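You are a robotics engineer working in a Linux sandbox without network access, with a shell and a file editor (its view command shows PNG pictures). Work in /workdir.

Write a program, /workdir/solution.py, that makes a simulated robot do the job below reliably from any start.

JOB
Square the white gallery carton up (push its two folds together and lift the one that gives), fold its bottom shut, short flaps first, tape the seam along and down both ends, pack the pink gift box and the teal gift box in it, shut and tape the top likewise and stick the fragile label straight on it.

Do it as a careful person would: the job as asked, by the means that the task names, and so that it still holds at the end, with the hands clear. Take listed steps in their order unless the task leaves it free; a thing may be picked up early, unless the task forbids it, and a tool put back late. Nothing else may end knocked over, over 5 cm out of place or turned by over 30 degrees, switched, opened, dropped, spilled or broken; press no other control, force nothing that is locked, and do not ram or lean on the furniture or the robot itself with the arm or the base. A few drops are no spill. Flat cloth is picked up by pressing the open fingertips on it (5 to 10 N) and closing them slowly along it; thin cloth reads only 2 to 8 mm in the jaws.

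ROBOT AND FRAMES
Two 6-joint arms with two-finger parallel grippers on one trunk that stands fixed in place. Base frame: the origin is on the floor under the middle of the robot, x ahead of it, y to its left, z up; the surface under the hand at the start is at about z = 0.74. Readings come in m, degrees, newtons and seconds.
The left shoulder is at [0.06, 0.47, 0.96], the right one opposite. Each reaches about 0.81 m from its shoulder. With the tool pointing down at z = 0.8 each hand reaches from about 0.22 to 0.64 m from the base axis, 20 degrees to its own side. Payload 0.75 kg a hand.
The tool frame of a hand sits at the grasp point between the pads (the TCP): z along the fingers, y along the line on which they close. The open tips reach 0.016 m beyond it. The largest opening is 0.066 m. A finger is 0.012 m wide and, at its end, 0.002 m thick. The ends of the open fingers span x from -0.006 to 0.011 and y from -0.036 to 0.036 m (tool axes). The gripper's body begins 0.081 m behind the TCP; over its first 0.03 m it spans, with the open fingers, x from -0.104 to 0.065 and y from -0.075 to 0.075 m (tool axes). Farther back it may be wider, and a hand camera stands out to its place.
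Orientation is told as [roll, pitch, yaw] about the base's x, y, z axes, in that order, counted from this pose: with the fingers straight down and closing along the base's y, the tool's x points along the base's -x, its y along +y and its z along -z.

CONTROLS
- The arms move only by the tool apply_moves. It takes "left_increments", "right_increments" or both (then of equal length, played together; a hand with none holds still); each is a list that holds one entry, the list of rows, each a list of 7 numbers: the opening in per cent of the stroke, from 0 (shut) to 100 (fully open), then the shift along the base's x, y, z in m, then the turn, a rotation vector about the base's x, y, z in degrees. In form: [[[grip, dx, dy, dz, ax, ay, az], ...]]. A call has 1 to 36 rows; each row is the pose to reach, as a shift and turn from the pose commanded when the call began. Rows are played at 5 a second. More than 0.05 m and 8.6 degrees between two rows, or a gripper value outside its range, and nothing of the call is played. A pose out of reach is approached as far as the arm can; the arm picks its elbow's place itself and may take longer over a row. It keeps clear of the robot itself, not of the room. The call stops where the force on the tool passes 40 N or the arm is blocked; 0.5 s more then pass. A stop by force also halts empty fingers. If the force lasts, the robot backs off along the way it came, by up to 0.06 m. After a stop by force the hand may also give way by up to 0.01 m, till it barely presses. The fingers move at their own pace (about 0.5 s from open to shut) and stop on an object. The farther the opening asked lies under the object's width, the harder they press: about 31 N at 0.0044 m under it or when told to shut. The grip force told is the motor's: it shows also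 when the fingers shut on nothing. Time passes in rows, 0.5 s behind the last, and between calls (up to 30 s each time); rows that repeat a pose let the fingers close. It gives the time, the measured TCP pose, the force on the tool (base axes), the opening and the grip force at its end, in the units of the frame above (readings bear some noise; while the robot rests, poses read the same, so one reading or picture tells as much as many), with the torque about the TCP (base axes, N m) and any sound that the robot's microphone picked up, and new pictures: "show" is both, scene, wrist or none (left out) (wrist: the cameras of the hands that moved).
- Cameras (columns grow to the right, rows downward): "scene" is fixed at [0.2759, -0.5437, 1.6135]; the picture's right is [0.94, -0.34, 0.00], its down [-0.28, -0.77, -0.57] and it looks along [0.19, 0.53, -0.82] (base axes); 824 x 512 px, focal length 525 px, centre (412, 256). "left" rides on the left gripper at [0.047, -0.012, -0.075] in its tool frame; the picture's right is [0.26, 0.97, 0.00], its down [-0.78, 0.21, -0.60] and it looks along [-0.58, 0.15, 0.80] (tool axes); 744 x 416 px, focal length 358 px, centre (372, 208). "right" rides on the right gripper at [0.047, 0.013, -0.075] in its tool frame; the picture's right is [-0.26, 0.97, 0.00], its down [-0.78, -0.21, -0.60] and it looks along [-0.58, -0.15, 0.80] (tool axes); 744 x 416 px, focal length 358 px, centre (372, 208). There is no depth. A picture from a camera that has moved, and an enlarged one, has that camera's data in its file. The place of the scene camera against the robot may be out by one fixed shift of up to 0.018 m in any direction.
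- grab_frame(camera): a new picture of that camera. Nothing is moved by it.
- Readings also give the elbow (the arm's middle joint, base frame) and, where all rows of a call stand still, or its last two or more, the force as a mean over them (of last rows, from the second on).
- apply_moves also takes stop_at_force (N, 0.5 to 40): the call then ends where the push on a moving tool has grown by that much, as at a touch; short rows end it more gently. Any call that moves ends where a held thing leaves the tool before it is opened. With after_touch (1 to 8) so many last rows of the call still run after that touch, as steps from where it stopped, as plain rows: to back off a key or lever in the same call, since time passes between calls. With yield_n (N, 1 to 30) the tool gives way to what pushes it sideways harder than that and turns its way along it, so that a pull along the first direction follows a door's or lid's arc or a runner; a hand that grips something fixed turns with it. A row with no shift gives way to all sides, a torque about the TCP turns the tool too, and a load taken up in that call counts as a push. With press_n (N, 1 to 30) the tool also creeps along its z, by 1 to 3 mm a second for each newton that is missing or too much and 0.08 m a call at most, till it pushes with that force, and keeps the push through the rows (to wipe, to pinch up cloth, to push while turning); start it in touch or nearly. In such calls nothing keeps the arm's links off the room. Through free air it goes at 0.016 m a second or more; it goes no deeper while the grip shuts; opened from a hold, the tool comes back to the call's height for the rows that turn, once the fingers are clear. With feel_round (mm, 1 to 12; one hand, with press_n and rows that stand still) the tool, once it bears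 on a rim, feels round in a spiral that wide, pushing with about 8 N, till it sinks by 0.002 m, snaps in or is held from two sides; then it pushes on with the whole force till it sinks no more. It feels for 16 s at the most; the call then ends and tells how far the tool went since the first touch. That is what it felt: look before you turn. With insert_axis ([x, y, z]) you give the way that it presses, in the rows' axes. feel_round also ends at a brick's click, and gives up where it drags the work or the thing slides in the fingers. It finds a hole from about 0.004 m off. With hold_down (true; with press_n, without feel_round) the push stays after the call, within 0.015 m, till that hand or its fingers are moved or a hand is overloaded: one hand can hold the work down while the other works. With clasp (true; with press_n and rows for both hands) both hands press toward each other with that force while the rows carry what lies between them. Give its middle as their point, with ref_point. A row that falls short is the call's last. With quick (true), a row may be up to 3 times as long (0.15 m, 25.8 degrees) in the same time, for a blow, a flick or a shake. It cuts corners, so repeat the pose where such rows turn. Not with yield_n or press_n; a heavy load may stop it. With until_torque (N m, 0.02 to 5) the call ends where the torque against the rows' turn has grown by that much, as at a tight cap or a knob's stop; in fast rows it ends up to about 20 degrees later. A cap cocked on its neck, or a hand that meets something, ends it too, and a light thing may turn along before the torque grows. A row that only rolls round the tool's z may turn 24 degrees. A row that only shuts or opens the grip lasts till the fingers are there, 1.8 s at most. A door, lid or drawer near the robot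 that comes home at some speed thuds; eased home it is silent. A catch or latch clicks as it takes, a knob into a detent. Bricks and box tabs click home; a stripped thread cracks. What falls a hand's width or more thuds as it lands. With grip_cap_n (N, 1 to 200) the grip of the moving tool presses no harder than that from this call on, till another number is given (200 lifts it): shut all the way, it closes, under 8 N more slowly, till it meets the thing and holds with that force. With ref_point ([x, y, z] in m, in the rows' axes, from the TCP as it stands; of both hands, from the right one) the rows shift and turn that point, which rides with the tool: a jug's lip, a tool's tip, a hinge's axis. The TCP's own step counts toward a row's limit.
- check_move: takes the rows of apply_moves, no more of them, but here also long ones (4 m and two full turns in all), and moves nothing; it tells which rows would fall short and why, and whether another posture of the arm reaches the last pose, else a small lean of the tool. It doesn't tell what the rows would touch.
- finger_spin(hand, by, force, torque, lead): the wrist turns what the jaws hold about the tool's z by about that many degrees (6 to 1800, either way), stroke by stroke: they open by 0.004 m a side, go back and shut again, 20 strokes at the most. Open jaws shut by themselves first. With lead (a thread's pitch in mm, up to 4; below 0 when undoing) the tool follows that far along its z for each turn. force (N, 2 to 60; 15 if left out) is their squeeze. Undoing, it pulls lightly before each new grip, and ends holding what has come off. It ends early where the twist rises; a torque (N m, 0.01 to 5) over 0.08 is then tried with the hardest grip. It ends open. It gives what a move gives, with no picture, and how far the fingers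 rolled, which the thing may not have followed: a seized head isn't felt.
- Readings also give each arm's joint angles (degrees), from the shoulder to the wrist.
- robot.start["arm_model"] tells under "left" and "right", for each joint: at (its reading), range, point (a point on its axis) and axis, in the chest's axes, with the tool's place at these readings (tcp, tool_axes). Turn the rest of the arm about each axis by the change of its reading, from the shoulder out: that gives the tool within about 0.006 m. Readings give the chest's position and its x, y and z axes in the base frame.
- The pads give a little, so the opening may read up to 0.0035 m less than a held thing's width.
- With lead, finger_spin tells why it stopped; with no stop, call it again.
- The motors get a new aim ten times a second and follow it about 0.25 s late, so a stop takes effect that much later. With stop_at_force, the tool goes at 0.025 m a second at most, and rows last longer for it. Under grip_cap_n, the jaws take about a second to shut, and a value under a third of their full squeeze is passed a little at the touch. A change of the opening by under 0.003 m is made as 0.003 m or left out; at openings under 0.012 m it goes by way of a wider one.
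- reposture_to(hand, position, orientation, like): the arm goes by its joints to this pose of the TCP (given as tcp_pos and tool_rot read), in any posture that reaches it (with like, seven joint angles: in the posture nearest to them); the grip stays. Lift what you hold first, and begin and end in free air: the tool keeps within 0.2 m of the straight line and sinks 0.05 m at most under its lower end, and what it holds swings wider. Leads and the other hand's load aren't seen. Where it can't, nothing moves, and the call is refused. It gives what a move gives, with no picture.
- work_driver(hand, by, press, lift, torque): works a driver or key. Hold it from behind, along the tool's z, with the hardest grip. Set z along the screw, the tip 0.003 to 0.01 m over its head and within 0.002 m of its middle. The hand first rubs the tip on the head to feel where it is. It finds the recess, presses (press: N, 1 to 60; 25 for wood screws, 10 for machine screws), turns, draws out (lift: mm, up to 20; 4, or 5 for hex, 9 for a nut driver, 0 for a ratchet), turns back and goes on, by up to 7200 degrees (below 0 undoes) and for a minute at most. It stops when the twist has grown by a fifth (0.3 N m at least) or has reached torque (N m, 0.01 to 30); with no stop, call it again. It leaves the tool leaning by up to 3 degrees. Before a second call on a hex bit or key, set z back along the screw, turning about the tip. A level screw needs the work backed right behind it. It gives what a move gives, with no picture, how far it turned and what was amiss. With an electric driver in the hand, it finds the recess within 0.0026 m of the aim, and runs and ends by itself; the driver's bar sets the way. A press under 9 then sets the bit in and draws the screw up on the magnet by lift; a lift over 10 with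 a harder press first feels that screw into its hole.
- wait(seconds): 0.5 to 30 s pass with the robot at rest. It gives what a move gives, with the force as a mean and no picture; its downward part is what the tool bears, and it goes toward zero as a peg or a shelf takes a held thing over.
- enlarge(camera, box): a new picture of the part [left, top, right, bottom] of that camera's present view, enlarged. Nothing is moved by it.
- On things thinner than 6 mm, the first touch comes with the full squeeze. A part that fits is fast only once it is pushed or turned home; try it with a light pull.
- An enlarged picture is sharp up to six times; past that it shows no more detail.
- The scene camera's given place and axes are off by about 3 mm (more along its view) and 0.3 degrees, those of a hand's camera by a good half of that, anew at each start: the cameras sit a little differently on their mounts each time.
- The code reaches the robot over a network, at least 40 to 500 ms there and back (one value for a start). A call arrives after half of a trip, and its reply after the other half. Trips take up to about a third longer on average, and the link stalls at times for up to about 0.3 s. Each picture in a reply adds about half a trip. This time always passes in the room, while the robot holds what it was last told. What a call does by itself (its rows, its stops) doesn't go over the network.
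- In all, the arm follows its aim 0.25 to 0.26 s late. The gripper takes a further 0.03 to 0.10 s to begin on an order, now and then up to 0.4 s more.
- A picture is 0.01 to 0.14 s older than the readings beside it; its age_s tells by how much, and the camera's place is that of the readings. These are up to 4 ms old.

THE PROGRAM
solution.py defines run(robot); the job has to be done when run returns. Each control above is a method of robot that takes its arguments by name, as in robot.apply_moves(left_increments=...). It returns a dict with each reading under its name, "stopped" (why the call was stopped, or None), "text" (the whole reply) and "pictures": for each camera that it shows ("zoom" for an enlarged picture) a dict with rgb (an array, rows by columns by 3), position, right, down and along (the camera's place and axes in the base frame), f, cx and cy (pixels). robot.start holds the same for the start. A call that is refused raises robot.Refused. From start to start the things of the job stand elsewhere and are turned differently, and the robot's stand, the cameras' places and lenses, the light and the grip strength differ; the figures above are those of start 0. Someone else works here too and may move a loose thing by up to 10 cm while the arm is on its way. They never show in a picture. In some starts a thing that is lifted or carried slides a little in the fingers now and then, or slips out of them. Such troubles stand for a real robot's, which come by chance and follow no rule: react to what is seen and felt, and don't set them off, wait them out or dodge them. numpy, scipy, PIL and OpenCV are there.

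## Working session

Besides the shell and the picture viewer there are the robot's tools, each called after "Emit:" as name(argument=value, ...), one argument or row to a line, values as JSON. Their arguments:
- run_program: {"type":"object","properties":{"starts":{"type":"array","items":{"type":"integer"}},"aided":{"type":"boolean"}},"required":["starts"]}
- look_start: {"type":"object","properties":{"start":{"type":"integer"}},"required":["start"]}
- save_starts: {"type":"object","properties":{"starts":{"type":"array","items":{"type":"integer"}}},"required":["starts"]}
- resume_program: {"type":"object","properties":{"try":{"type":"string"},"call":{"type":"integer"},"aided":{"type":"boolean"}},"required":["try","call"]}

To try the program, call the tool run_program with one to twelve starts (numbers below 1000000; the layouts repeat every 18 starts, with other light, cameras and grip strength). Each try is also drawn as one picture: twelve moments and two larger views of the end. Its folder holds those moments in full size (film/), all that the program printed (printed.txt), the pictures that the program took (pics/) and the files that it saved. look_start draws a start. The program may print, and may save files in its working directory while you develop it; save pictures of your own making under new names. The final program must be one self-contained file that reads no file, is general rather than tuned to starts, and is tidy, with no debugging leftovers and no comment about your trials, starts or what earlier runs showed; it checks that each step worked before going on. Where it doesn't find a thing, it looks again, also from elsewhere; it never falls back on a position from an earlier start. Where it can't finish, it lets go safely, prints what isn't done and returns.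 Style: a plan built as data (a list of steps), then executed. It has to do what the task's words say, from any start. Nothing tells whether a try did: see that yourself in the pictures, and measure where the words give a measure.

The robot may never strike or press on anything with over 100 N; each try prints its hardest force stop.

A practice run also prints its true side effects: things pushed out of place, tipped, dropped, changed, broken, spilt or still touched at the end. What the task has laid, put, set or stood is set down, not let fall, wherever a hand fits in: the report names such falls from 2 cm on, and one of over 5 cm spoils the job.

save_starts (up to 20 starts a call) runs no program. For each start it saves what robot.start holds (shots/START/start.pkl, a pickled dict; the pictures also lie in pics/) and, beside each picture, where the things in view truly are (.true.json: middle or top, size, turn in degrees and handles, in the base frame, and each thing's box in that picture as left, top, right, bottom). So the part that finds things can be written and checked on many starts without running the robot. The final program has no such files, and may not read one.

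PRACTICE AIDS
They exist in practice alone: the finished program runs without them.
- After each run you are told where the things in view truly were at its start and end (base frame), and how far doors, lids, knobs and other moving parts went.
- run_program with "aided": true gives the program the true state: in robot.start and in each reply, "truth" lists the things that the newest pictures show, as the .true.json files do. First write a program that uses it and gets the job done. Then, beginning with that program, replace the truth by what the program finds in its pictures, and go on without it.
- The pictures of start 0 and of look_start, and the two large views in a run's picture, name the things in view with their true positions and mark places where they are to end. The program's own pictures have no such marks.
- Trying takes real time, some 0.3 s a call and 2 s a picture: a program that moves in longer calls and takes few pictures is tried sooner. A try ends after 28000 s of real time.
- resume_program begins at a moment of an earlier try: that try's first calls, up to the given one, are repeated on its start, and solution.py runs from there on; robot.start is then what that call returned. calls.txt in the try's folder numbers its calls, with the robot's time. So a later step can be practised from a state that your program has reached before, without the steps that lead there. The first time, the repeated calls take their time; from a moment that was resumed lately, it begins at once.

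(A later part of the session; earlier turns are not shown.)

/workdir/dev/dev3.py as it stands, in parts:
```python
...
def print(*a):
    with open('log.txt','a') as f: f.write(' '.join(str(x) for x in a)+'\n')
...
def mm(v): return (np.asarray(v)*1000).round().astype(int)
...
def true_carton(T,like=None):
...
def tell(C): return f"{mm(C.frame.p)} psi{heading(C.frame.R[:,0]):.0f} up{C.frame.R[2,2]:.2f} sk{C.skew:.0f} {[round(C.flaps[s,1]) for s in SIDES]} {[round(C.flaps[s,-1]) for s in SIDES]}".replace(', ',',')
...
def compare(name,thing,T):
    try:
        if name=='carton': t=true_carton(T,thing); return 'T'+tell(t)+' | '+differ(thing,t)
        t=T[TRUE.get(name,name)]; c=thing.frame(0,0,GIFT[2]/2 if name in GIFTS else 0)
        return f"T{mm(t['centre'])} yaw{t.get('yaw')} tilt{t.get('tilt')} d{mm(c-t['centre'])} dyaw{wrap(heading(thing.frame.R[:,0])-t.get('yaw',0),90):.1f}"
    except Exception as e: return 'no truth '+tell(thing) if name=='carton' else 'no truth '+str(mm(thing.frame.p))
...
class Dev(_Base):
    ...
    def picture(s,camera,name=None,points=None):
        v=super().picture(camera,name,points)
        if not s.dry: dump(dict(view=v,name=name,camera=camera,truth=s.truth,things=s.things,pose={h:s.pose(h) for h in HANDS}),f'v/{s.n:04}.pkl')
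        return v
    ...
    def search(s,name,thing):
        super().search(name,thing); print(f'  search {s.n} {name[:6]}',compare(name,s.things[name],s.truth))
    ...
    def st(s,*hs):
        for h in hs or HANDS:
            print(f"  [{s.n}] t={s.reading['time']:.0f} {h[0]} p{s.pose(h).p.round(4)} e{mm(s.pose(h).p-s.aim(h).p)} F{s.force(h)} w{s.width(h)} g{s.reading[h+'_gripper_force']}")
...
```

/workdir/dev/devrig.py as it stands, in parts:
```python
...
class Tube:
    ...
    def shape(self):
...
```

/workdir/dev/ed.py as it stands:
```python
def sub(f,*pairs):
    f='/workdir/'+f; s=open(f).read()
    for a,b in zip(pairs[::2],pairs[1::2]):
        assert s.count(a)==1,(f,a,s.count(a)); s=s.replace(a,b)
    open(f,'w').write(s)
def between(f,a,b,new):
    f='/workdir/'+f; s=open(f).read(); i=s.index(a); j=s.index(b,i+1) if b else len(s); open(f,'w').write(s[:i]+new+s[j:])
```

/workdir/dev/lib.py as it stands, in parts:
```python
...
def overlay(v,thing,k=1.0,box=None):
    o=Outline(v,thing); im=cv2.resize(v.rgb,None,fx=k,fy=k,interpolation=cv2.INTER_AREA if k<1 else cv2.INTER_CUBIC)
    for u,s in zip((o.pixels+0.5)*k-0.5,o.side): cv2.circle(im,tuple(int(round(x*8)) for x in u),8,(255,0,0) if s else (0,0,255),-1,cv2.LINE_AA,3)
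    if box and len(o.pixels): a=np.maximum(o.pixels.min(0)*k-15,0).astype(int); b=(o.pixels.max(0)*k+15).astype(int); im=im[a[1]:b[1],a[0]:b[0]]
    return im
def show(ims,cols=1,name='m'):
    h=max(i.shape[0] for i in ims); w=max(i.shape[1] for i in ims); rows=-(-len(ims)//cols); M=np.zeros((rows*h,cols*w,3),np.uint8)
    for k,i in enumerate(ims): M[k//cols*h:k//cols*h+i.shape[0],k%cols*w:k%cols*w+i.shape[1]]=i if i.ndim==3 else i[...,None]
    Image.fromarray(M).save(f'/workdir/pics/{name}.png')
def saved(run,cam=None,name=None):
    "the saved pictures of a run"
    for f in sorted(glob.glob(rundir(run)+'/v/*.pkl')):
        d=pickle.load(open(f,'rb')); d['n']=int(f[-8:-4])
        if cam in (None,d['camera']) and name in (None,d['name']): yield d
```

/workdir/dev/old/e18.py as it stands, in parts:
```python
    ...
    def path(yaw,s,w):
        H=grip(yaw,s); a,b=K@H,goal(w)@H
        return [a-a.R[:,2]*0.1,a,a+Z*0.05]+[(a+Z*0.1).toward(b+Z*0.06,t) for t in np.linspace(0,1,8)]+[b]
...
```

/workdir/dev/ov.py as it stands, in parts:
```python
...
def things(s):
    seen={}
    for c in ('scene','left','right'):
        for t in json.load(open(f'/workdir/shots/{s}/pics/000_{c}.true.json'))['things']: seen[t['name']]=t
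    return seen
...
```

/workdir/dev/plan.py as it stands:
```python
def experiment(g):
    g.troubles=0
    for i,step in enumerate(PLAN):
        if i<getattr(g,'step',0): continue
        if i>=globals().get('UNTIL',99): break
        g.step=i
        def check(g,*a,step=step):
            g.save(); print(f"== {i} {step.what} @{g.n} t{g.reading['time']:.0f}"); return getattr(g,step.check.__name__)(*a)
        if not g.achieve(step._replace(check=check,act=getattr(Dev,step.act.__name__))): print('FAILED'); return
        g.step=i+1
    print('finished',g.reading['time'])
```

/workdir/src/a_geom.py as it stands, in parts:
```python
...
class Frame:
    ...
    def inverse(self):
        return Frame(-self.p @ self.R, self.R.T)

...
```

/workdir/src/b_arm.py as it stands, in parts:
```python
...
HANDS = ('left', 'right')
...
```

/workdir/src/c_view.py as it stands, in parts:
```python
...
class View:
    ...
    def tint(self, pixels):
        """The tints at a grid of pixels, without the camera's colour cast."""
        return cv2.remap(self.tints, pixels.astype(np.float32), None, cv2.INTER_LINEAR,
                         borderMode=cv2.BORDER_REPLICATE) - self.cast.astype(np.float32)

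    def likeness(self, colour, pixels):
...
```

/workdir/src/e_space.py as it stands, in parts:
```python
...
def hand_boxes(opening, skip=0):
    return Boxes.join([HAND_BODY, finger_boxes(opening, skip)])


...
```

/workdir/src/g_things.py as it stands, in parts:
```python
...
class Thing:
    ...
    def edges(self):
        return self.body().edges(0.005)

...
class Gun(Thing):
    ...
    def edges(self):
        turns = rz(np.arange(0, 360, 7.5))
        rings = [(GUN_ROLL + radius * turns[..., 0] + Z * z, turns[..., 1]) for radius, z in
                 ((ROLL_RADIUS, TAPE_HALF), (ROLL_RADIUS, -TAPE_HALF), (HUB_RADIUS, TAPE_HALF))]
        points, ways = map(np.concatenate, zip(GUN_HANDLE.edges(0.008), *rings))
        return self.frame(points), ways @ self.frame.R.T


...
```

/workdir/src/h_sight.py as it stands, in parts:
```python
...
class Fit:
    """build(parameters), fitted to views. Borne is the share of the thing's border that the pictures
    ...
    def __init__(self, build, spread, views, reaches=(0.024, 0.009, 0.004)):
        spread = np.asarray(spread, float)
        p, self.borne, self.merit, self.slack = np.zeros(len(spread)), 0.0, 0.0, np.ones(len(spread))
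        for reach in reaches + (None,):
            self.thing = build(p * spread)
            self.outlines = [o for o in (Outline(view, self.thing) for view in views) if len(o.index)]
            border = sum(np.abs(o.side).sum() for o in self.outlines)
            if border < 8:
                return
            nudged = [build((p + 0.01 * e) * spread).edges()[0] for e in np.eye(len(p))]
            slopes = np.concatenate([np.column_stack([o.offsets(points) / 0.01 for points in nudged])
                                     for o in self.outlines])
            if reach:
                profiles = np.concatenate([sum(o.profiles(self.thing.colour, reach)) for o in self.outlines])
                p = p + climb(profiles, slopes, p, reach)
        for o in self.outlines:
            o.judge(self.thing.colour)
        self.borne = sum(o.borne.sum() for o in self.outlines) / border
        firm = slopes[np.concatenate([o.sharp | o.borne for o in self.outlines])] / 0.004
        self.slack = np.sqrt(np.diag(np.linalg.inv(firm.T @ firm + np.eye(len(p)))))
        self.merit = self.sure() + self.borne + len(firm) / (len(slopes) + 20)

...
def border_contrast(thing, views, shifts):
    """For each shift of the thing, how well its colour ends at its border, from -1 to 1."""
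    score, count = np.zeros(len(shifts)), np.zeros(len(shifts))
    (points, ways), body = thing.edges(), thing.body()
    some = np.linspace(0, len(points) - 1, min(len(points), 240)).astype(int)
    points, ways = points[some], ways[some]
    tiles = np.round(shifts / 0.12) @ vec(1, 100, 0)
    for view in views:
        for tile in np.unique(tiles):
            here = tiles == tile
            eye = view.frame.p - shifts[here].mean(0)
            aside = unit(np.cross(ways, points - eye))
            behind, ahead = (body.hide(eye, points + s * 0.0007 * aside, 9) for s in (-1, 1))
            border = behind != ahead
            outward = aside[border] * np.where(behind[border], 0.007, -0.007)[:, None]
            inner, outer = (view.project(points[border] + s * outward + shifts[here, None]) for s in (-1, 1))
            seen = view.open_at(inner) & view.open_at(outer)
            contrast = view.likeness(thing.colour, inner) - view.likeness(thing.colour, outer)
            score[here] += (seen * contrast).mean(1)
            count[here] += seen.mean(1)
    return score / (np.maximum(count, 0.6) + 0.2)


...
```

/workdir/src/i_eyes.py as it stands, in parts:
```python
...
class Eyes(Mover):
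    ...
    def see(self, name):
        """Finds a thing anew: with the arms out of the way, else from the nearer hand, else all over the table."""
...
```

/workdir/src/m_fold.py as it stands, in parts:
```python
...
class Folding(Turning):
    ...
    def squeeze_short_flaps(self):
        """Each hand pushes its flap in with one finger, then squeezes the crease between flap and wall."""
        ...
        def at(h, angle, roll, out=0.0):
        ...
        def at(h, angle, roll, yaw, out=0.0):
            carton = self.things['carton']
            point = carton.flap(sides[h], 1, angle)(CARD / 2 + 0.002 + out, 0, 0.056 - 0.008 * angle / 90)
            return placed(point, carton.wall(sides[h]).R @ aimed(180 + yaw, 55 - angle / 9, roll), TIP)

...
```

Emit:
resume_program(
  try="082_start6",
  call=74,
  aided=true,
)

```text
start 6: the program ran to its end; ended at 280 s after 48 calls; force stops 0; side effects: none; picture: runs/084_start6/film.png
truly, at the start (base frame, m): white gallery carton middle [0.47, -0.02, 0.742], turned -90.0 degrees; pink gift box middle [0.379, 0.22, 0.757], turned -93.0 degrees; white gallery carton inside top [0.425, -0.02, 0.813], turned -90.0 degrees; teal gift box middle [0.473, 0.229, 0.757], turned -105.0 degrees; fragile label middle [0.585, 0.26, 0.815], turned -93.0 degrees; white gallery carton front bottom flap middle [0.384, -0.02, 0.742], turned to 0.0 degrees (shut 90.0, open 0.0); white gallery carton left bottom flap middle [0.388, 0.01, 0.748], turned to 0.0 degrees (shut 90.0, open 0.0); white gallery carton back bottom flap middle [0.384, -0.16, 0.751], turned to 0.0 degrees (shut 90.0, open 0.0); label feeder middle [0.611, 0.259, 0.777], turned -93.0 degrees; white gallery carton right bottom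 flap middle [0.388, -0.19, 0.744], turned to -0.0 degrees (shut 90.0, open 0.0); white gallery carton left wall middle [0.47, 0.01, 0.748], turned to 2.0 degrees (shut 90.0, open 0.0); white gallery carton back wall middle [0.47, -0.16, 0.751], turned to 178.0 degrees (shut 90.0, open 0.0); white gallery carton right wall middle [0.47, -0.19, 0.744], turned to 2.0 degrees (shut 90.0, open 0.0); white gallery carton left top flap middle [0.552, 0.01, 0.748], turned to 0.0 degrees (shut 90.0, open 0.0); white gallery carton front top flap middle [0.556, -0.02, 0.742], turned to 0.0 degrees (shut 90.0, open 0.0); white gallery carton back top flap middle [0.556, -0.16, 0.751], turned to 0.0 degrees (shut 90.0, open 0.0)
truly, at the end (base frame, m): white gallery carton middle [0.477, 0.0, 0.742], turned -93.0 degrees; pink gift box middle [0.379, 0.22, 0.757], turned -93.0 degrees; white gallery carton inside top [0.432, 0.003, 0.814], turned -93.0 degrees; teal gift box middle [0.473, 0.229, 0.757], turned -105.0 degrees; fragile label middle [0.585, 0.26, 0.815], turned -93.0 degrees; white gallery carton back bottom flap middle [0.39, 0.003, 0.886], turned to -0.7 degrees (shut 90.0, open 0.0); white gallery carton right bottom flap middle [0.388, -0.097, 0.813], turned to 1.4 degrees (shut 90.0, open 0.0); white gallery carton back wall middle [0.477, -0.002, 0.885], turned to 91.0 degrees (shut 90.0, open 0.0); white gallery carton front bottom flap middle [0.391, 0.005, 0.742], turned to -0.0 degrees (shut 90.0, open 0.0); white gallery carton left bottom flap middle [0.401, 0.105, 0.814], turned to 0.1 degrees (shut 90.0, open 0.0); white gallery carton right wall middle [0.471, -0.103, 0.814], turned to 89.0 degrees (shut 90.0, open 0.0); white gallery carton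 left wall middle [0.483, 0.1, 0.814], turned to 89.0 degrees (shut 90.0, open 0.0); white gallery carton back top flap middle [0.563, -0.008, 0.885], turned to 0.0 degrees (shut 90.0, open 0.0); white gallery carton right top flap middle [0.553, -0.108, 0.813], turned to -0.0 degrees (shut 90.0, open 0.0); white gallery carton left top flap middle [0.565, 0.095, 0.814], turned to 0.0 degrees (shut 90.0, open 0.0); white gallery carton front top flap middle [0.563, -0.005, 0.742], turned to 0.2 degrees (shut 90.0, open 0.0)
truly, parts that move: white gallery carton front bottom flap turns from 90 (shut) to 0 (open) degrees: 0 at the start, -0.3 to 0.6 on the way, -0 at the end; white gallery carton left bottom flap turns from 90 (shut) to 0 (open) degrees: 0 at the start, 0 to 0.1 on the way, 0.1 at the end; white gallery carton back bottom flap turns from 90 (shut) to 0 (open) degrees: 0 at the start, -0.7 to 0 on the way, -0.7 at the end; white gallery carton right bottom flap turns from 90 (shut) to 0 (open) degrees: -0 at the start, -0 to 5.5 on the way, 1.4 at the end; white gallery carton left wall turns from 90 (shut) to 0 (open) degrees: 2 at the start, 2 to 135 on the way, 89 at the end; white gallery carton back wall turns from 90 (shut) to 0 (open) degrees: 178 at the start, 45 to 178 on the way, 91 at the end; white gallery carton right wall turns from 90 (shut) to 0 (open) degrees: 2 at the start, 2 to 135 on the way, 89 at the end; white gallery carton left top flap turns from 90 (shut) to 0 (open) degrees: 0 at the start, 0 to 0 on the way, 0 at the end
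```

```bash
cd /workdir; dev/log
```

```text
#### 084_start6
resumed (np.float64(0.0005), -82, '/workdir/runs/082_start6/st/74.pkl')
== 2 square the carton up @74 t184
  see 75 1v b1.00 s0.07  T[456 -89 747] psi83 up0.00 sk-88 [0,0,0,0] [0,0,0,0] | d[0 0 0] r[0 0 0] sk1 [0,0,0,0] [0,0,0,0]
   76 r lifting_the_fold []
   77 l pinning_the_ledge [90]
  see 80 3v b0.97 s0.03  T[456 -89 746] psi83 up0.00 sk-88 [0,0,0,0] [0,0,0,0] | d[ 0  0 -1] r[0 0 0] sk-0 [0,0,0,0] [0,0,0,0]
ledge [-2  0] 3.3
== 2 square the carton up @99 t232
  see 100 1v b0.91 s0.07  T[464 -77 772] psi84 up0.00 sk-67 [0,0,1,-1] [0,0,0,0] | d[0 0 0] r[0 0 0] sk0 [0,1,-1,1] [0,0,0,0]
   101 l holding_the_flap [0, 48, 0, -0.02]
   102 r pushing_the_wall []
  see 105 3v b0.90 s0.04  T[464 -77 772] psi84 up0.00 sk-67 [0,0,1,-1] [0,0,0,0] | d[0 0 0] r[0 0 0] sk0 [0,1,-1,1] [0,0,0,0]
== 2 square the carton up @117 t271
  see 118 1v b0.96 s0.06  T[477  -1 814] psi87 up0.00 sk-1 [0,0,1,-1] [0,0,0,0] | d[ 0 -1  0] r[0 0 0] sk-0 [0,0,-1,1] [1,0,0,0]
== 3 stand the carton with its bottom up @118 t271
  see 119 1v b0.96 s0.06  T[477  -1 814] psi87 up0.00 sk-1 [0,0,1,-1] [0,0,0,0] | d[ 0 -1  0] r[0 0 0] sk-0 [0,0,-1,1] [1,0,0,0]
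   120 r carrying_the_carton [270, -1, 15, 180]
TROUBLE error("OpenCV(4.12.0) /io/opencv/modules/imgproc/src/imgwarp.cpp:1703: error: (-215:Assertion failed) !_map1.empty() in function 'remap'\n") ['experiment:2314', 'achieve:2144', 'stand:1558', 'carry:1584', 'close_
end call 122 real 93 cpu 6
```

```bash
cd /workdir; grep TROUBLE -A3 runs/084_start6/log.txt; cat dev/log
```

```text
TROUBLE error("OpenCV(4.12.0) /io/opencv/modules/imgproc/src/imgwarp.cpp:1703: error: (-215:Assertion failed) !_map1.empty() in function 'remap'\n") ['experiment:2314', 'achieve:2144', 'stand:1558', 'carry:1584', 'close_in:1342', 'glance:1284', 'adopt:2264', 'match:2259', 'match:1269', 'locate:1074', 'border_contrast:1059', 'likeness:335', 'tint:331']
end call 122 real 93 cpu 6
#!/bin/bash
# log [run] [tail lines]
cd /workdir/runs; r=${1:-$(ls | tail -1 | cut -d_ -f1)}
for d in ${r}*; do echo "#### $d"; tail -n ${2:-200} $d/log.txt | cut -c1-${3:-220}; done
```

```bash
cd /workdir; cat > /tmp/e.py <<'EOF'
exec(open('dev/ed.py').read())
sub('src/h_sight.py','''            border = behind != ahead
''','''            border = behind != ahead
            if not border.any():
                continue
''')
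sub('src/c_view.py','''without the camera's colour cast."""
''','''without the camera's colour cast."""
        if not pixels.size:
            return np.zeros(pixels.shape[:-1] + (3,))
''')
EOF
python3 /tmp/e.py; cat > /tmp/t.py <<'EOF'
exec(open('dev/lib.py').read())
D=[d for d in saved('084') if d['n']>=119]
c=D[-1]['things']['carton']; print([(d['n'],d['camera']) for d in D])
V=[d['view'] for d in D[-2:]]
f=Fit(c.varied,c.spread,V); print(f.borne,f.slack.round(2),[(o.borne.sum(),abs(o.side).sum()) for o in f.outlines], compare('carton',f.thing,D[-1]['truth']))
show([overlay(v,f.thing) for v in V],2)
EOF
python3 /tmp/t.py
```

```text
[(119, 'scene'), (121, 'scene'), (122, 'right')]
0.7894736842105263 [0.04 0.04 0.05 0.99 0.96 0.07 0.99 1.   0.98 0.88 0.97 0.98 0.97 0.95] [(np.int64(164), np.float64(170.0)), (np.int64(46), np.float64(96.0))] T[477  -1 814] psi87 up0.00 sk-1 [0,0,1,-1] [0,0,0,0] | d[0 0 0] r[0 0 0] sk-0 [0,0,-1,1] [1,0,0,0]
```

View /workdir/pics/m.png

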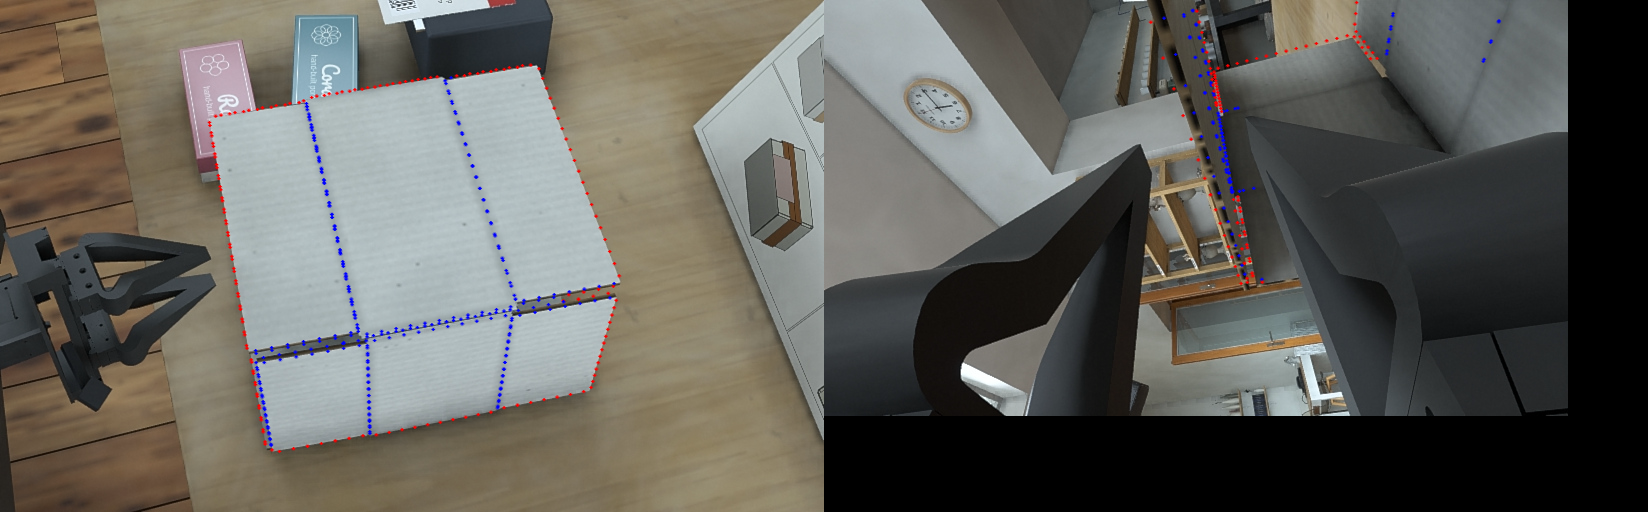

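```bash
cd /workdir; cat > /tmp/e.py <<'EOF'
exec(open('dev/ed.py').read())
sub('src/h_sight.py','''        self.borne = sum(o.borne.sum() for o in self.outlines) / border
''','''        widest = max(self.outlines, key=lambda o: np.abs(o.side).sum())
        self.borne = max(sum(o.borne.sum() for o in self.outlines) / border,
                         widest.borne.sum() / (np.abs(widest.side).sum() + 5))
''')
EOF
python3 /tmp/e.py; dev/mk dev/plan.py UNTIL=7 CHEAT=1
```

```text
built
```

Emit:
resume_program(
  try="084_start6",
  call=118,
  aided=true,
)

```text
start 6: the program ran to its end; ended at 387 s after 49 calls; force stops 0; side effects: none; picture: runs/085_start6/film.png
truly, at the start (base frame, m): white gallery carton middle [0.47, -0.02, 0.742], turned -90.0 degrees; pink gift box middle [0.379, 0.22, 0.757], turned -93.0 degrees; white gallery carton inside top [0.425, -0.02, 0.813], turned -90.0 degrees; teal gift box middle [0.473, 0.229, 0.757], turned -105.0 degrees; fragile label middle [0.585, 0.26, 0.815], turned -93.0 degrees; white gallery carton front bottom flap middle [0.384, -0.02, 0.742], turned to 0.0 degrees (shut 90.0, open 0.0); white gallery carton left bottom flap middle [0.388, 0.01, 0.748], turned to 0.0 degrees (shut 90.0, open 0.0); white gallery carton back bottom flap middle [0.384, -0.16, 0.751], turned to 0.0 degrees (shut 90.0, open 0.0); label feeder middle [0.611, 0.259, 0.777], turned -93.0 degrees; white gallery carton right bottom flap middle [0.388, -0.19, 0.744], turned to -0.0 degrees (shut 90.0, open 0.0); white gallery carton left wall middle [0.47, 0.01, 0.748], turned to 2.0 degrees (shut 90.0, open 0.0); white gallery carton back wall middle [0.47, -0.16, 0.751], turned to 178.0 degrees (shut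 90.0, open 0.0); white gallery carton right wall middle [0.47, -0.19, 0.744], turned to 2.0 degrees (shut 90.0, open 0.0); white gallery carton left top flap middle [0.552, 0.01, 0.748], turned to 0.0 degrees (shut 90.0, open 0.0); white gallery carton front top flap middle [0.556, -0.02, 0.742], turned to 0.0 degrees (shut 90.0, open 0.0); white gallery carton back top flap middle [0.556, -0.16, 0.751], turned to 0.0 degrees (shut 90.0, open 0.0)
truly, at the end (base frame, m): white gallery carton middle [0.477, -0.106, 0.861], turned 132.0 degrees; pink gift box middle [0.379, 0.22, 0.757], turned -93.0 degrees; white gallery carton inside top [0.424, -0.154, 0.906], turned 132.0 degrees; teal gift box middle [0.473, 0.229, 0.757], turned -105.0 degrees; fragile label middle [0.585, 0.26, 0.815], turned -93.0 degrees; white gallery carton left bottom flap middle [0.47, -0.204, 0.923], turned to 65.2 degrees (shut 90.0, open 0.0); white gallery carton front bottom flap middle [0.478, -0.106, 0.948], turned to -1.5 degrees (shut 90.0, open 0.0); white gallery carton back bottom flap middle [0.367, -0.2, 0.948], turned to -1.4 degrees (shut 90.0, open 0.0); white gallery carton left wall middle [0.491, -0.229, 0.861], turned to 88.5 degrees (shut 90.0, open 0.0); white gallery carton right bottom flap middle [0.377, -0.104, 0.902], turned to 99.4 degrees (shut 90.0, open 0.0); white gallery carton back wall middle [0.368, -0.2, 0.861], turned to 91.5 degrees (shut 90.0, open 0.0); white gallery carton left top flap middle [0.491, -0.229, 0.779], turned to -0.0 degrees (shut 90.0, open 0.0); white gallery carton right wall middle [0.354, -0.077, 0.861], turned to 88.5 degrees (shut 90.0, open 0.0); white gallery carton front top flap middle [0.477, -0.106, 0.775], turned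 to 0.5 degrees (shut 90.0, open 0.0); white gallery carton back top flap middle [0.368, -0.2, 0.775], turned to -0.2 degrees (shut 90.0, open 0.0); white gallery carton right top flap middle [0.354, -0.077, 0.779], turned to 0.0 degrees (shut 90.0, open 0.0)
truly, parts that move: white gallery carton front bottom flap turns from 90 (shut) to 0 (open) degrees: 0 at the start, -1.5 to 0.6 on the way, -1.5 at the end; white gallery carton left bottom flap turns from 90 (shut) to 0 (open) degrees: 0 at the start, -0.1 to 93.4 on the way, 65.2 at the end; white gallery carton back bottom flap turns from 90 (shut) to 0 (open) degrees: 0 at the start, -1.4 to 0 on the way, -1.4 at the end; white gallery carton right bottom flap turns from 90 (shut) to 0 (open) degrees: -0 at the start, -0 to 164.2 on the way, 99.4 at the end; white gallery carton left wall turns from 90 (shut) to 0 (open) degrees: 2 at the start, 2 to 135 on the way, 88.5 at the end; white gallery carton back wall turns from 90 (shut) to 0 (open) degrees: 178 at the start, 45 to 178 on the way, 91.5 at the end; white gallery carton right wall turns from 90 (shut) to 0 (open) degrees: 2 at the start, 2 to 135 on the way, 88.5 at the end; white gallery carton left top flap turns from 90 (shut) to 0 (open) degrees: 0 at the start, 0 to 0 on the way, -0 at the end
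```

```bash
cd /workdir; dev/log
```

```text
#### 085_start6
resumed (np.float64(0.0045), -84, '/workdir/runs/084_start6/st/117.pkl')
== 2 square the carton up @117 t271
  see 118 1v b0.96 s0.06  T[477  -1 814] psi87 up0.00 sk-1 [0,0,1,-1] [0,0,0,0] | d[ 0 -1  0] r[0 0 0] sk-0 [0,0,-1,1] [1,0,0,0]
== 3 stand the carton with its bottom up @118 t271
  see 119 1v b0.96 s0.06  T[477  -1 814] psi87 up0.00 sk-1 [0,0,1,-1] [0,0,0,0] | d[ 0 -1  0] r[0 0 0] sk-0 [0,0,-1,1] [1,0,0,0]
   120 r carrying_the_carton [270, -1, 15, 180]
  see 122 2v b0.94 s0.05  T[477  -1 814] psi87 up0.00 sk-1 [0,0,1,-1] [0,0,0,0] | d[0 0 0] r[0 0 0] sk-0 [0,0,-1,0] [0,0,0,0]
== 3 stand the carton with its bottom up @131 t303
  see 132 1v b0.78 s0.07  T[ 421 -153  861] psi-47 up1.00 sk-2 [0,0,1,-1] [0,0,0,0] | d[0 0 0] r[0 0 0] sk0 [0,3,4,1] [0,0,0,0]
== 4 fold the short flaps of the bottom @132 t303
  see 133 1v b0.80 s0.07  T[ 421 -153  861] psi133 up1.00 sk-2 [1,-1,0,0] [0,0,0,0] | d[0 0 0] r[0 0 0] sk0 [4,1,0,3] [0,0,0,0]
   134 r bending_a_flap [180, -1, 0]
   unsure 136 2v b0.63 s0.10
  see 136 2v b0.63 s0.10  T[ 421 -153  861] psi133 up1.00 sk-2 [1,-1,0,0] [0,0,0,0] | d[1 2 1] r[0 0 0] sk1 [5,-1,0,0] [0,0,0,0]
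== 4 fold the short flaps of the bottom @145 t329
  see 146 1v b0.79 s0.07  T[ 419 -152  861] psi133 up1.00 sk-1 [1,-1,21,0] [0,1,0,1] | d[0 0 0] r[0 0 0] sk0 [4,1,0,3] [0,-1,0,0]
   147 r folding_a_short_flap ['right', -90]
   148 l folding_a_short_flap ['left', -90]
  see 151 3v b0.72 s0.05  T[ 419 -152  861] psi133 up1.00 sk-1 [1,-1,21,0] [0,1,0,1] | d[1 1 0] r[0 0 0] sk1 [1,-1,0,2] [0,-1,0,0]
== 4 fold the short flaps of the bottom @164 t383
  see 165 1v b0.94 s0.07 CHEAT T[ 423 -153  861] psi132 up1.00 sk-2 [99,-1,65,-2] [0,0,0,0] | d[1 0 0] r[0 0 0] sk1 [3,1,15,3] [0,0,0,0]
   166 r folding_a_short_flap ['right', 90]
fold the short flaps of the bottom: the left hand has no posture for folding a short flap
   at 166 ['squeeze_short_flaps:1720', 'close_in:1346', 'approach:2279', 'approach:765', 'choose:753']
halted
end call 166 real 126 cpu 14
```

View /workdir/runs/085_start6/film.png

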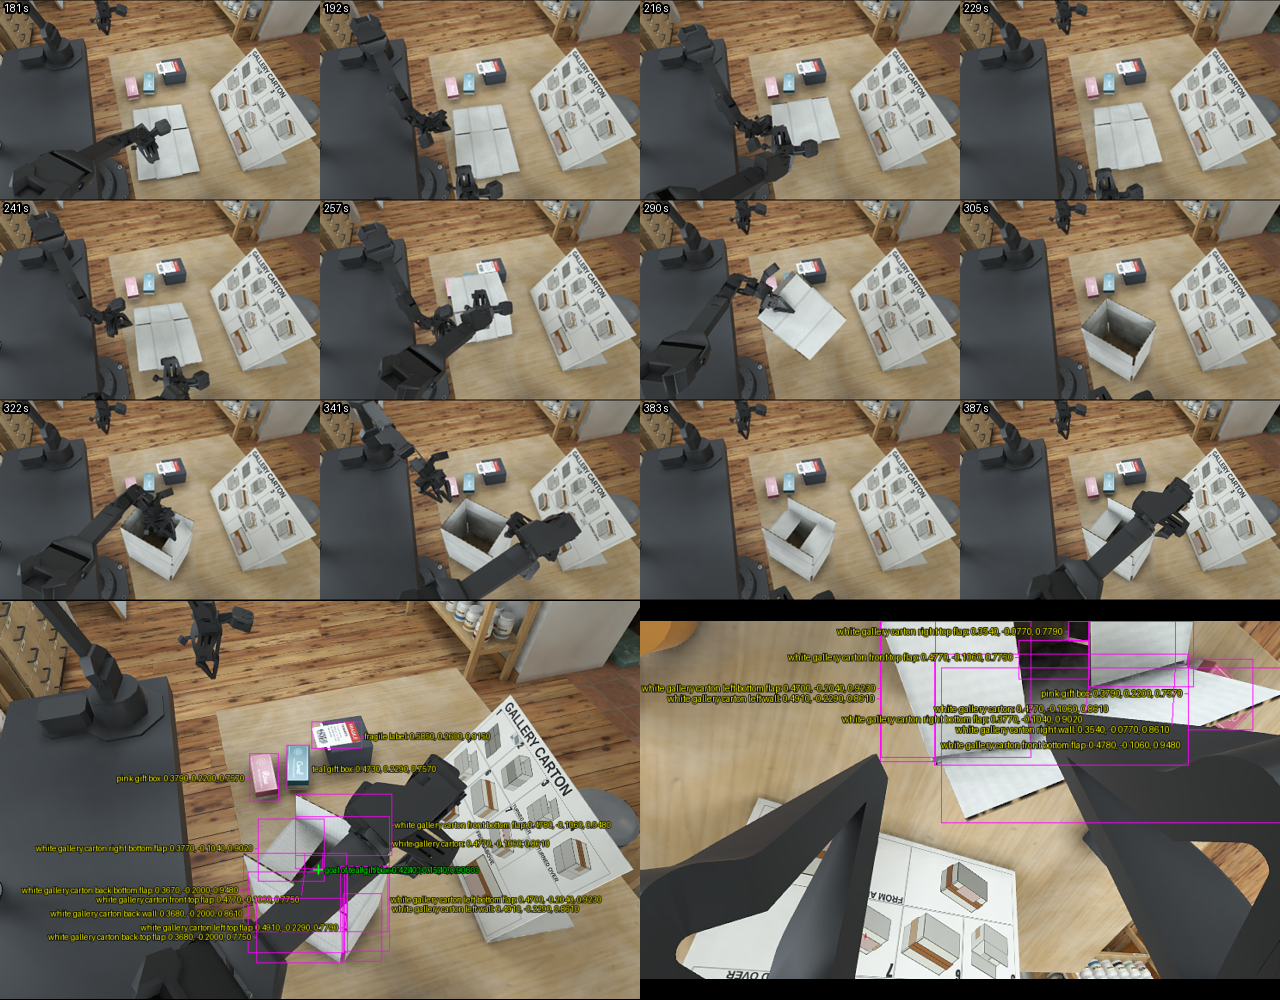

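```bash
cd /workdir; tail -25 runs/085_start6/calls.txt | cut -c1-200; ls dev/old
```

```text
143 323.5 s apply_moves
144 325.0 s apply_moves
145 326.3 s apply_moves
146 329.1 s apply_moves
147 329.3 s enlarge
148 337.1 s apply_moves
149 341.1 s apply_moves
150 341.2 s enlarge
151 341.5 s grab_frame
152 341.8 s grab_frame
153 345.4 s apply_moves
154 346.3 s apply_moves
155 347.2 s apply_moves
156 349.3 s apply_moves
157 350.2 s apply_moves
158 351.1 s apply_moves
159 352.0 s apply_moves
160 359.1 s apply_moves
161 368.8 s wait
162 371.7 s apply_moves
163 373.0 s apply_moves
164 377.1 s apply_moves
165 382.8 s apply_moves
166 383.0 s enlarge
167 386.4 s apply_moves
a1.py
a2.py
c1.py
c2.py
devrig_v2.py
e1.py
e10.py
e11.py
e12.py
e13.py
e14.py
e15.py
e16.py
e17.py
e18.py
e19.py
e2.py
e20.py
e21.py
e22.py
e23.py
e24.py
e25.py
e26.py
e27.py
e28.py
e29.py
e3.py
e30.py
e31.py
e32.py
e33.py
e34.py
e35.py
e36.py
e37.py
e38.py
e39.py
e4.py
e40.py
e41.py
e42.py
e43.py
e44.py
e45.py
e46.py
e5.py
e6.py
e7.py
e8.py
e9.py
f1.py
f2.py
f3.py
f4.py
f5.py
src_v2
```

```bash
cd /workdir; cat > dev/log <<'EOF'
#!/usr/bin/env python3
"log [run] [tail lines] [width]; '@n' is turned into the number to resume at"
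import sys,glob,re,os
r=sys.argv[1] if len(sys.argv)>1 and sys.argv[1]!='-' else sorted(os.listdir('/workdir/runs'))[-1].split('_')[0]
n=int(sys.argv[2]) if len(sys.argv)>2 else 200; w=int(sys.argv[3]) if len(sys.argv)>3 else 220
for d in sorted(glob.glob(f'/workdir/runs/{r}*')):
    print('####',d.split('/')[-1])
    calls=[(int(l.split()[0]),float(l.split()[1])) for l in open(d+'/calls.txt') if l.split()[0].isdigit()] if os.path.exists(d+'/calls.txt') else []
    f=d+'/log.txt' if os.path.exists(d+'/log.txt') else d+'/printed.txt'
    for l in open(f).read().split('\n')[-n-1:-1]:
        m=re.search(r'@(\d+) t([\d.]+)',l)
        if m and calls: l=l.replace(m.group(0),f'@{min(calls,key=lambda c:abs(c[1]-float(m.group(2))))[0]} t{m.group(2)}')
        print(l[:w if 'TROUBLE' not in l else 900])
EOF
sed -i "s/t{g.reading\['time'\]:.0f}/t{g.reading['time']:.1f}/" dev/plan.py
cat > dev/x3.py <<'EOF'
def experiment(g):
    g.see('carton')
    mv=g.move
    def move(step=0.03,turn=5.5,hold=0,options=None,**paths):
        if isinstance(paths.get('right'),list) and len(paths['right'])==30:
            for i in range(0,30,5):
                mv(step,turn,0,options,**{h:p[i:i+5] for h,p in paths.items()})
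                g.picture('scene','carton',g.things['carton'].edges()[0]); g.picture('right'); print(i,tell(true_carton(g.truth,g.things['carton']))); g.st()
            raise KeyboardInterrupt
        mv(step,turn,hold,options,**paths)
    g.move=move
    try: g.squeeze_short_flaps()
    finally: del g.move
EOF
dev/mk dev/x3.py CHEAT=1
```

```text
built
```

Emit:
resume_program(
  try="085_start6",
  call=146,
  aided=true,
)

```text
start 6: the program ran to its end; ended at 366 s after 31 calls; force stops 0; side effects: pk carton left bottom is still touched; pk carton right bottom is still touched; picture: runs/086_start6/film.png
truly, at the start (base frame, m): white gallery carton middle [0.47, -0.02, 0.742], turned -90.0 degrees; pink gift box middle [0.379, 0.22, 0.757], turned -93.0 degrees; white gallery carton inside top [0.425, -0.02, 0.813], turned -90.0 degrees; teal gift box middle [0.473, 0.229, 0.757], turned -105.0 degrees; fragile label middle [0.585, 0.26, 0.815], turned -93.0 degrees; white gallery carton front bottom flap middle [0.384, -0.02, 0.742], turned to 0.0 degrees (shut 90.0, open 0.0); white gallery carton left bottom flap middle [0.388, 0.01, 0.748], turned to 0.0 degrees (shut 90.0, open 0.0); white gallery carton back bottom flap middle [0.384, -0.16, 0.751], turned to 0.0 degrees (shut 90.0, open 0.0); label feeder middle [0.611, 0.259, 0.777], turned -93.0 degrees; white gallery carton right bottom flap middle [0.388, -0.19, 0.744], turned to -0.0 degrees (shut 90.0, open 0.0); white gallery carton left wall middle [0.47, 0.01, 0.748], turned to 2.0 degrees (shut 90.0, open 0.0); white gallery carton back wall middle [0.47, -0.16, 0.751], turned to 178.0 degrees (shut 90.0, open 0.0); white gallery carton right wall middle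 [0.47, -0.19, 0.744], turned to 2.0 degrees (shut 90.0, open 0.0); white gallery carton left top flap middle [0.552, 0.01, 0.748], turned to 0.0 degrees (shut 90.0, open 0.0); white gallery carton front top flap middle [0.556, -0.02, 0.742], turned to 0.0 degrees (shut 90.0, open 0.0); white gallery carton back top flap middle [0.556, -0.16, 0.751], turned to 0.0 degrees (shut 90.0, open 0.0)
truly, at the end (base frame, m): white gallery carton middle [0.487, -0.108, 0.861], turned 132.0 degrees; pink gift box middle [0.379, 0.22, 0.757], turned -93.0 degrees; white gallery carton inside top [0.433, -0.156, 0.906], turned 132.0 degrees; teal gift box middle [0.473, 0.229, 0.757], turned -105.0 degrees; fragile label middle [0.585, 0.26, 0.815], turned -93.0 degrees; white gallery carton right bottom flap middle [0.37, -0.085, 0.874], turned to 162.9 degrees (shut 90.0, open 0.0); white gallery carton right wall middle [0.363, -0.077, 0.861], turned to 87.2 degrees (shut 90.0, open 0.0); white gallery carton left bottom flap middle [0.476, -0.202, 0.905], turned to 94.6 degrees (shut 90.0, open 0.0); white gallery carton left wall middle [0.498, -0.23, 0.861], turned to 87.2 degrees (shut 90.0, open 0.0); white gallery carton back bottom flap middle [0.374, -0.199, 0.948], turned to -1.5 degrees (shut 90.0, open 0.0); white gallery carton right top flap middle [0.363, -0.077, 0.779], turned to 0.0 degrees (shut 90.0, open 0.0); white gallery carton front bottom flap middle [0.487, -0.107, 0.947], turned to -1.5 degrees (shut 90.0, open 0.0); white gallery carton back wall middle [0.375, -0.198, 0.861], turned to 92.8 degrees (shut 90.0, open 0.0); white gallery carton left top flap middle [0.498, -0.23, 0.779], turned to -0.0 degrees (shut 90.0, open 0.0); white gallery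 carton front top flap middle [0.483, -0.111, 0.775], turned to 8.1 degrees (shut 90.0, open 0.0); white gallery carton back top flap middle [0.372, -0.201, 0.775], turned to -6.2 degrees (shut 90.0, open 0.0)
truly, parts that move: white gallery carton front bottom flap turns from 90 (shut) to 0 (open) degrees: 0 at the start, -4.1 to 0 on the way, -1.5 at the end; white gallery carton left bottom flap turns from 90 (shut) to 0 (open) degrees: 0 at the start, 0 to 94.7 on the way, 94.6 at the end; white gallery carton back bottom flap turns from 90 (shut) to 0 (open) degrees: 0 at the start, -1.5 to 0 on the way, -1.5 at the end; white gallery carton right bottom flap turns from 90 (shut) to 0 (open) degrees: -0 at the start, -0 to 162.9 on the way, 162.9 at the end; white gallery carton left wall turns from 90 (shut) to 0 (open) degrees: 2 at the start, 2 to 89 on the way, 87.2 at the end; white gallery carton back wall turns from 90 (shut) to 0 (open) degrees: 178 at the start, 91 to 178 on the way, 92.8 at the end; white gallery carton right wall turns from 90 (shut) to 0 (open) degrees: 2 at the start, 2 to 89 on the way, 87.2 at the end; white gallery carton left top flap turns from 90 (shut) to 0 (open) degrees: 0 at the start, 0 to 0 on the way, -0 at the end
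```

```bash
cd /workdir; dev/log
```

```text
#### 086_start6
resumed (np.float64(0.0005), -85, '/workdir/runs/085_start6/st/145.pkl')
  see 146 1v b0.80 s0.07  T[ 419 -152  861] psi133 up1.00 sk-1 [1,-1,21,0] [0,1,0,1] | d[1 0 0] r[0 0 0] sk0 [4,1,0,3] [0,-1,0,0]
   147 r folding_a_short_flap ['right', -90]
   148 l folding_a_short_flap ['left', -90]
  see 151 3v b0.72 s0.05  T[ 419 -152  861] psi133 up1.00 sk-1 [1,-1,21,0] [0,1,0,1] | d[1 1 0] r[0 0 0] sk1 [1,-1,1,2] [0,-1,0,0]
0 [ 422 -159  861] psi133 up1.00 sk-6 [15,-1,38,-1] [0,1,0,1]
  [161] t=354 l p[ 0.3503 -0.0577  0.9587] e[-4  0  0] F[-10.6  15.4   0.2] w0.0543 g0.1
  [161] t=354 r p[ 0.4798 -0.239   0.9613] e[ 3 -4  4] F[18.   2.9  2.5] w0.057 g0.0
5 [ 423 -160  861] psi132 up1.00 sk-6 [39,-1,56,-4] [0,1,0,1]
  [164] t=356 l p[ 0.3625 -0.0732  0.9504] e[-4 -2  6] F[-10.6  15.1   1.2] w0.0598 g0.1
  [164] t=356 r p[ 0.4723 -0.2303  0.9512] e[ 3 -4  9] F[14.3  1.7  6.3] w0.0619 g0.1
10 [ 425 -159  861] psi132 up1.00 sk-4 [64,-2,75,-4] [0,0,0,2]
  [167] t=358 l p[ 0.3727 -0.0797  0.9315] e[ 1 -2 10] F[-9.2 14.6  2.8] w0.0635 g0.8
  [167] t=358 r p[ 0.467  -0.2235  0.9366] e[ 0  0 14] F[10.6  3.5  7.4] w0.0624 g0.7
15 [ 429 -155  861] psi132 up1.00 sk-3 [88,-2,88,-2] [0,-4,0,6]
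  [170] t=361 l p[ 0.3775 -0.0771  0.9153] e[ 7  0 13] F[-7.2 15.7  5.4] w0.0565 g1.6
  [170] t=361 r p[ 0.469  -0.2186  0.9261] e[ 2  6 19] F[ 5.2  4.6 24.1] w0.053 g1.0
20 [ 431 -153  861] psi131 up1.00 sk-3 [126,-2,92,-2] [0,-6,0,8]
  [173] t=363 l p[ 0.3743 -0.0711  0.8988] e[7 1 8] F[-7.7 16.   1.4] w0.0392 g2.3
  [173] t=363 r p[ 0.4763 -0.222   0.9237] e[ 6  6 28] F[ 5.   7.3 33. ] w0.0365 g1.6
25 [ 431 -153  861] psi132 up1.00 sk-3 [163,-2,95,-2] [0,-6,0,8]
  [176] t=365 l p[ 0.3692 -0.0657  0.8921] e[8 0 5] F[ 16.8 -23.3   0. ] w0.0197 g2.8
  [176] t=365 r p[ 0.4818 -0.2285  0.9239] e[ 6  5 34] F[-6.9 -1.9 28.4] w0.0181 g0.4
halted
end call 176 real 45 cpu 6
```

```bash
cd /workdir; cat > /tmp/t.py <<'EOF'
exec(open('dev/lib.py').read())
D=[d for d in saved('086','scene')]
show([d['view'].rgb for d in (D[-4],D[-1])],2)
d=D[-1]; c=true_carton(d['truth'],d['things']['carton']); 
for h in HANDS:
    f=c.frame.inverse()@d['pose'][h]; print(h,mm(f.p),f.R.round(2))
    b=hand_boxes(0.018).at(f)
    for k in range(4): print(k, mm(b.middle[k]), mm(np.abs(b.axes[k])@b.half[k]))
EOF
python3 /tmp/t.py
```

```text
left [106 -12  31] [[-0.02  0.95 -0.3 ]
 [ 1.    0.02 -0.  ]
 [ 0.   -0.3  -0.95]]
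0 [134 -11 118] [77 32 35]
1 [144 -61 147] [31 64 28]
2 [132  37 114] [35 20 20]
3 [163 -11 210] [48 36 56]
right [-90  12  63] [[ 0.01 -1.   -0.02]
 [-1.   -0.01 -0.07]
 [ 0.07  0.02 -1.  ]]
0 [-89  17 154] [76 32 16]
1 [-89  70 181] [26 65 26]
2 [-88 -31 153] [33 20 13]
3 [-87  25 250] [36 38 50]
```

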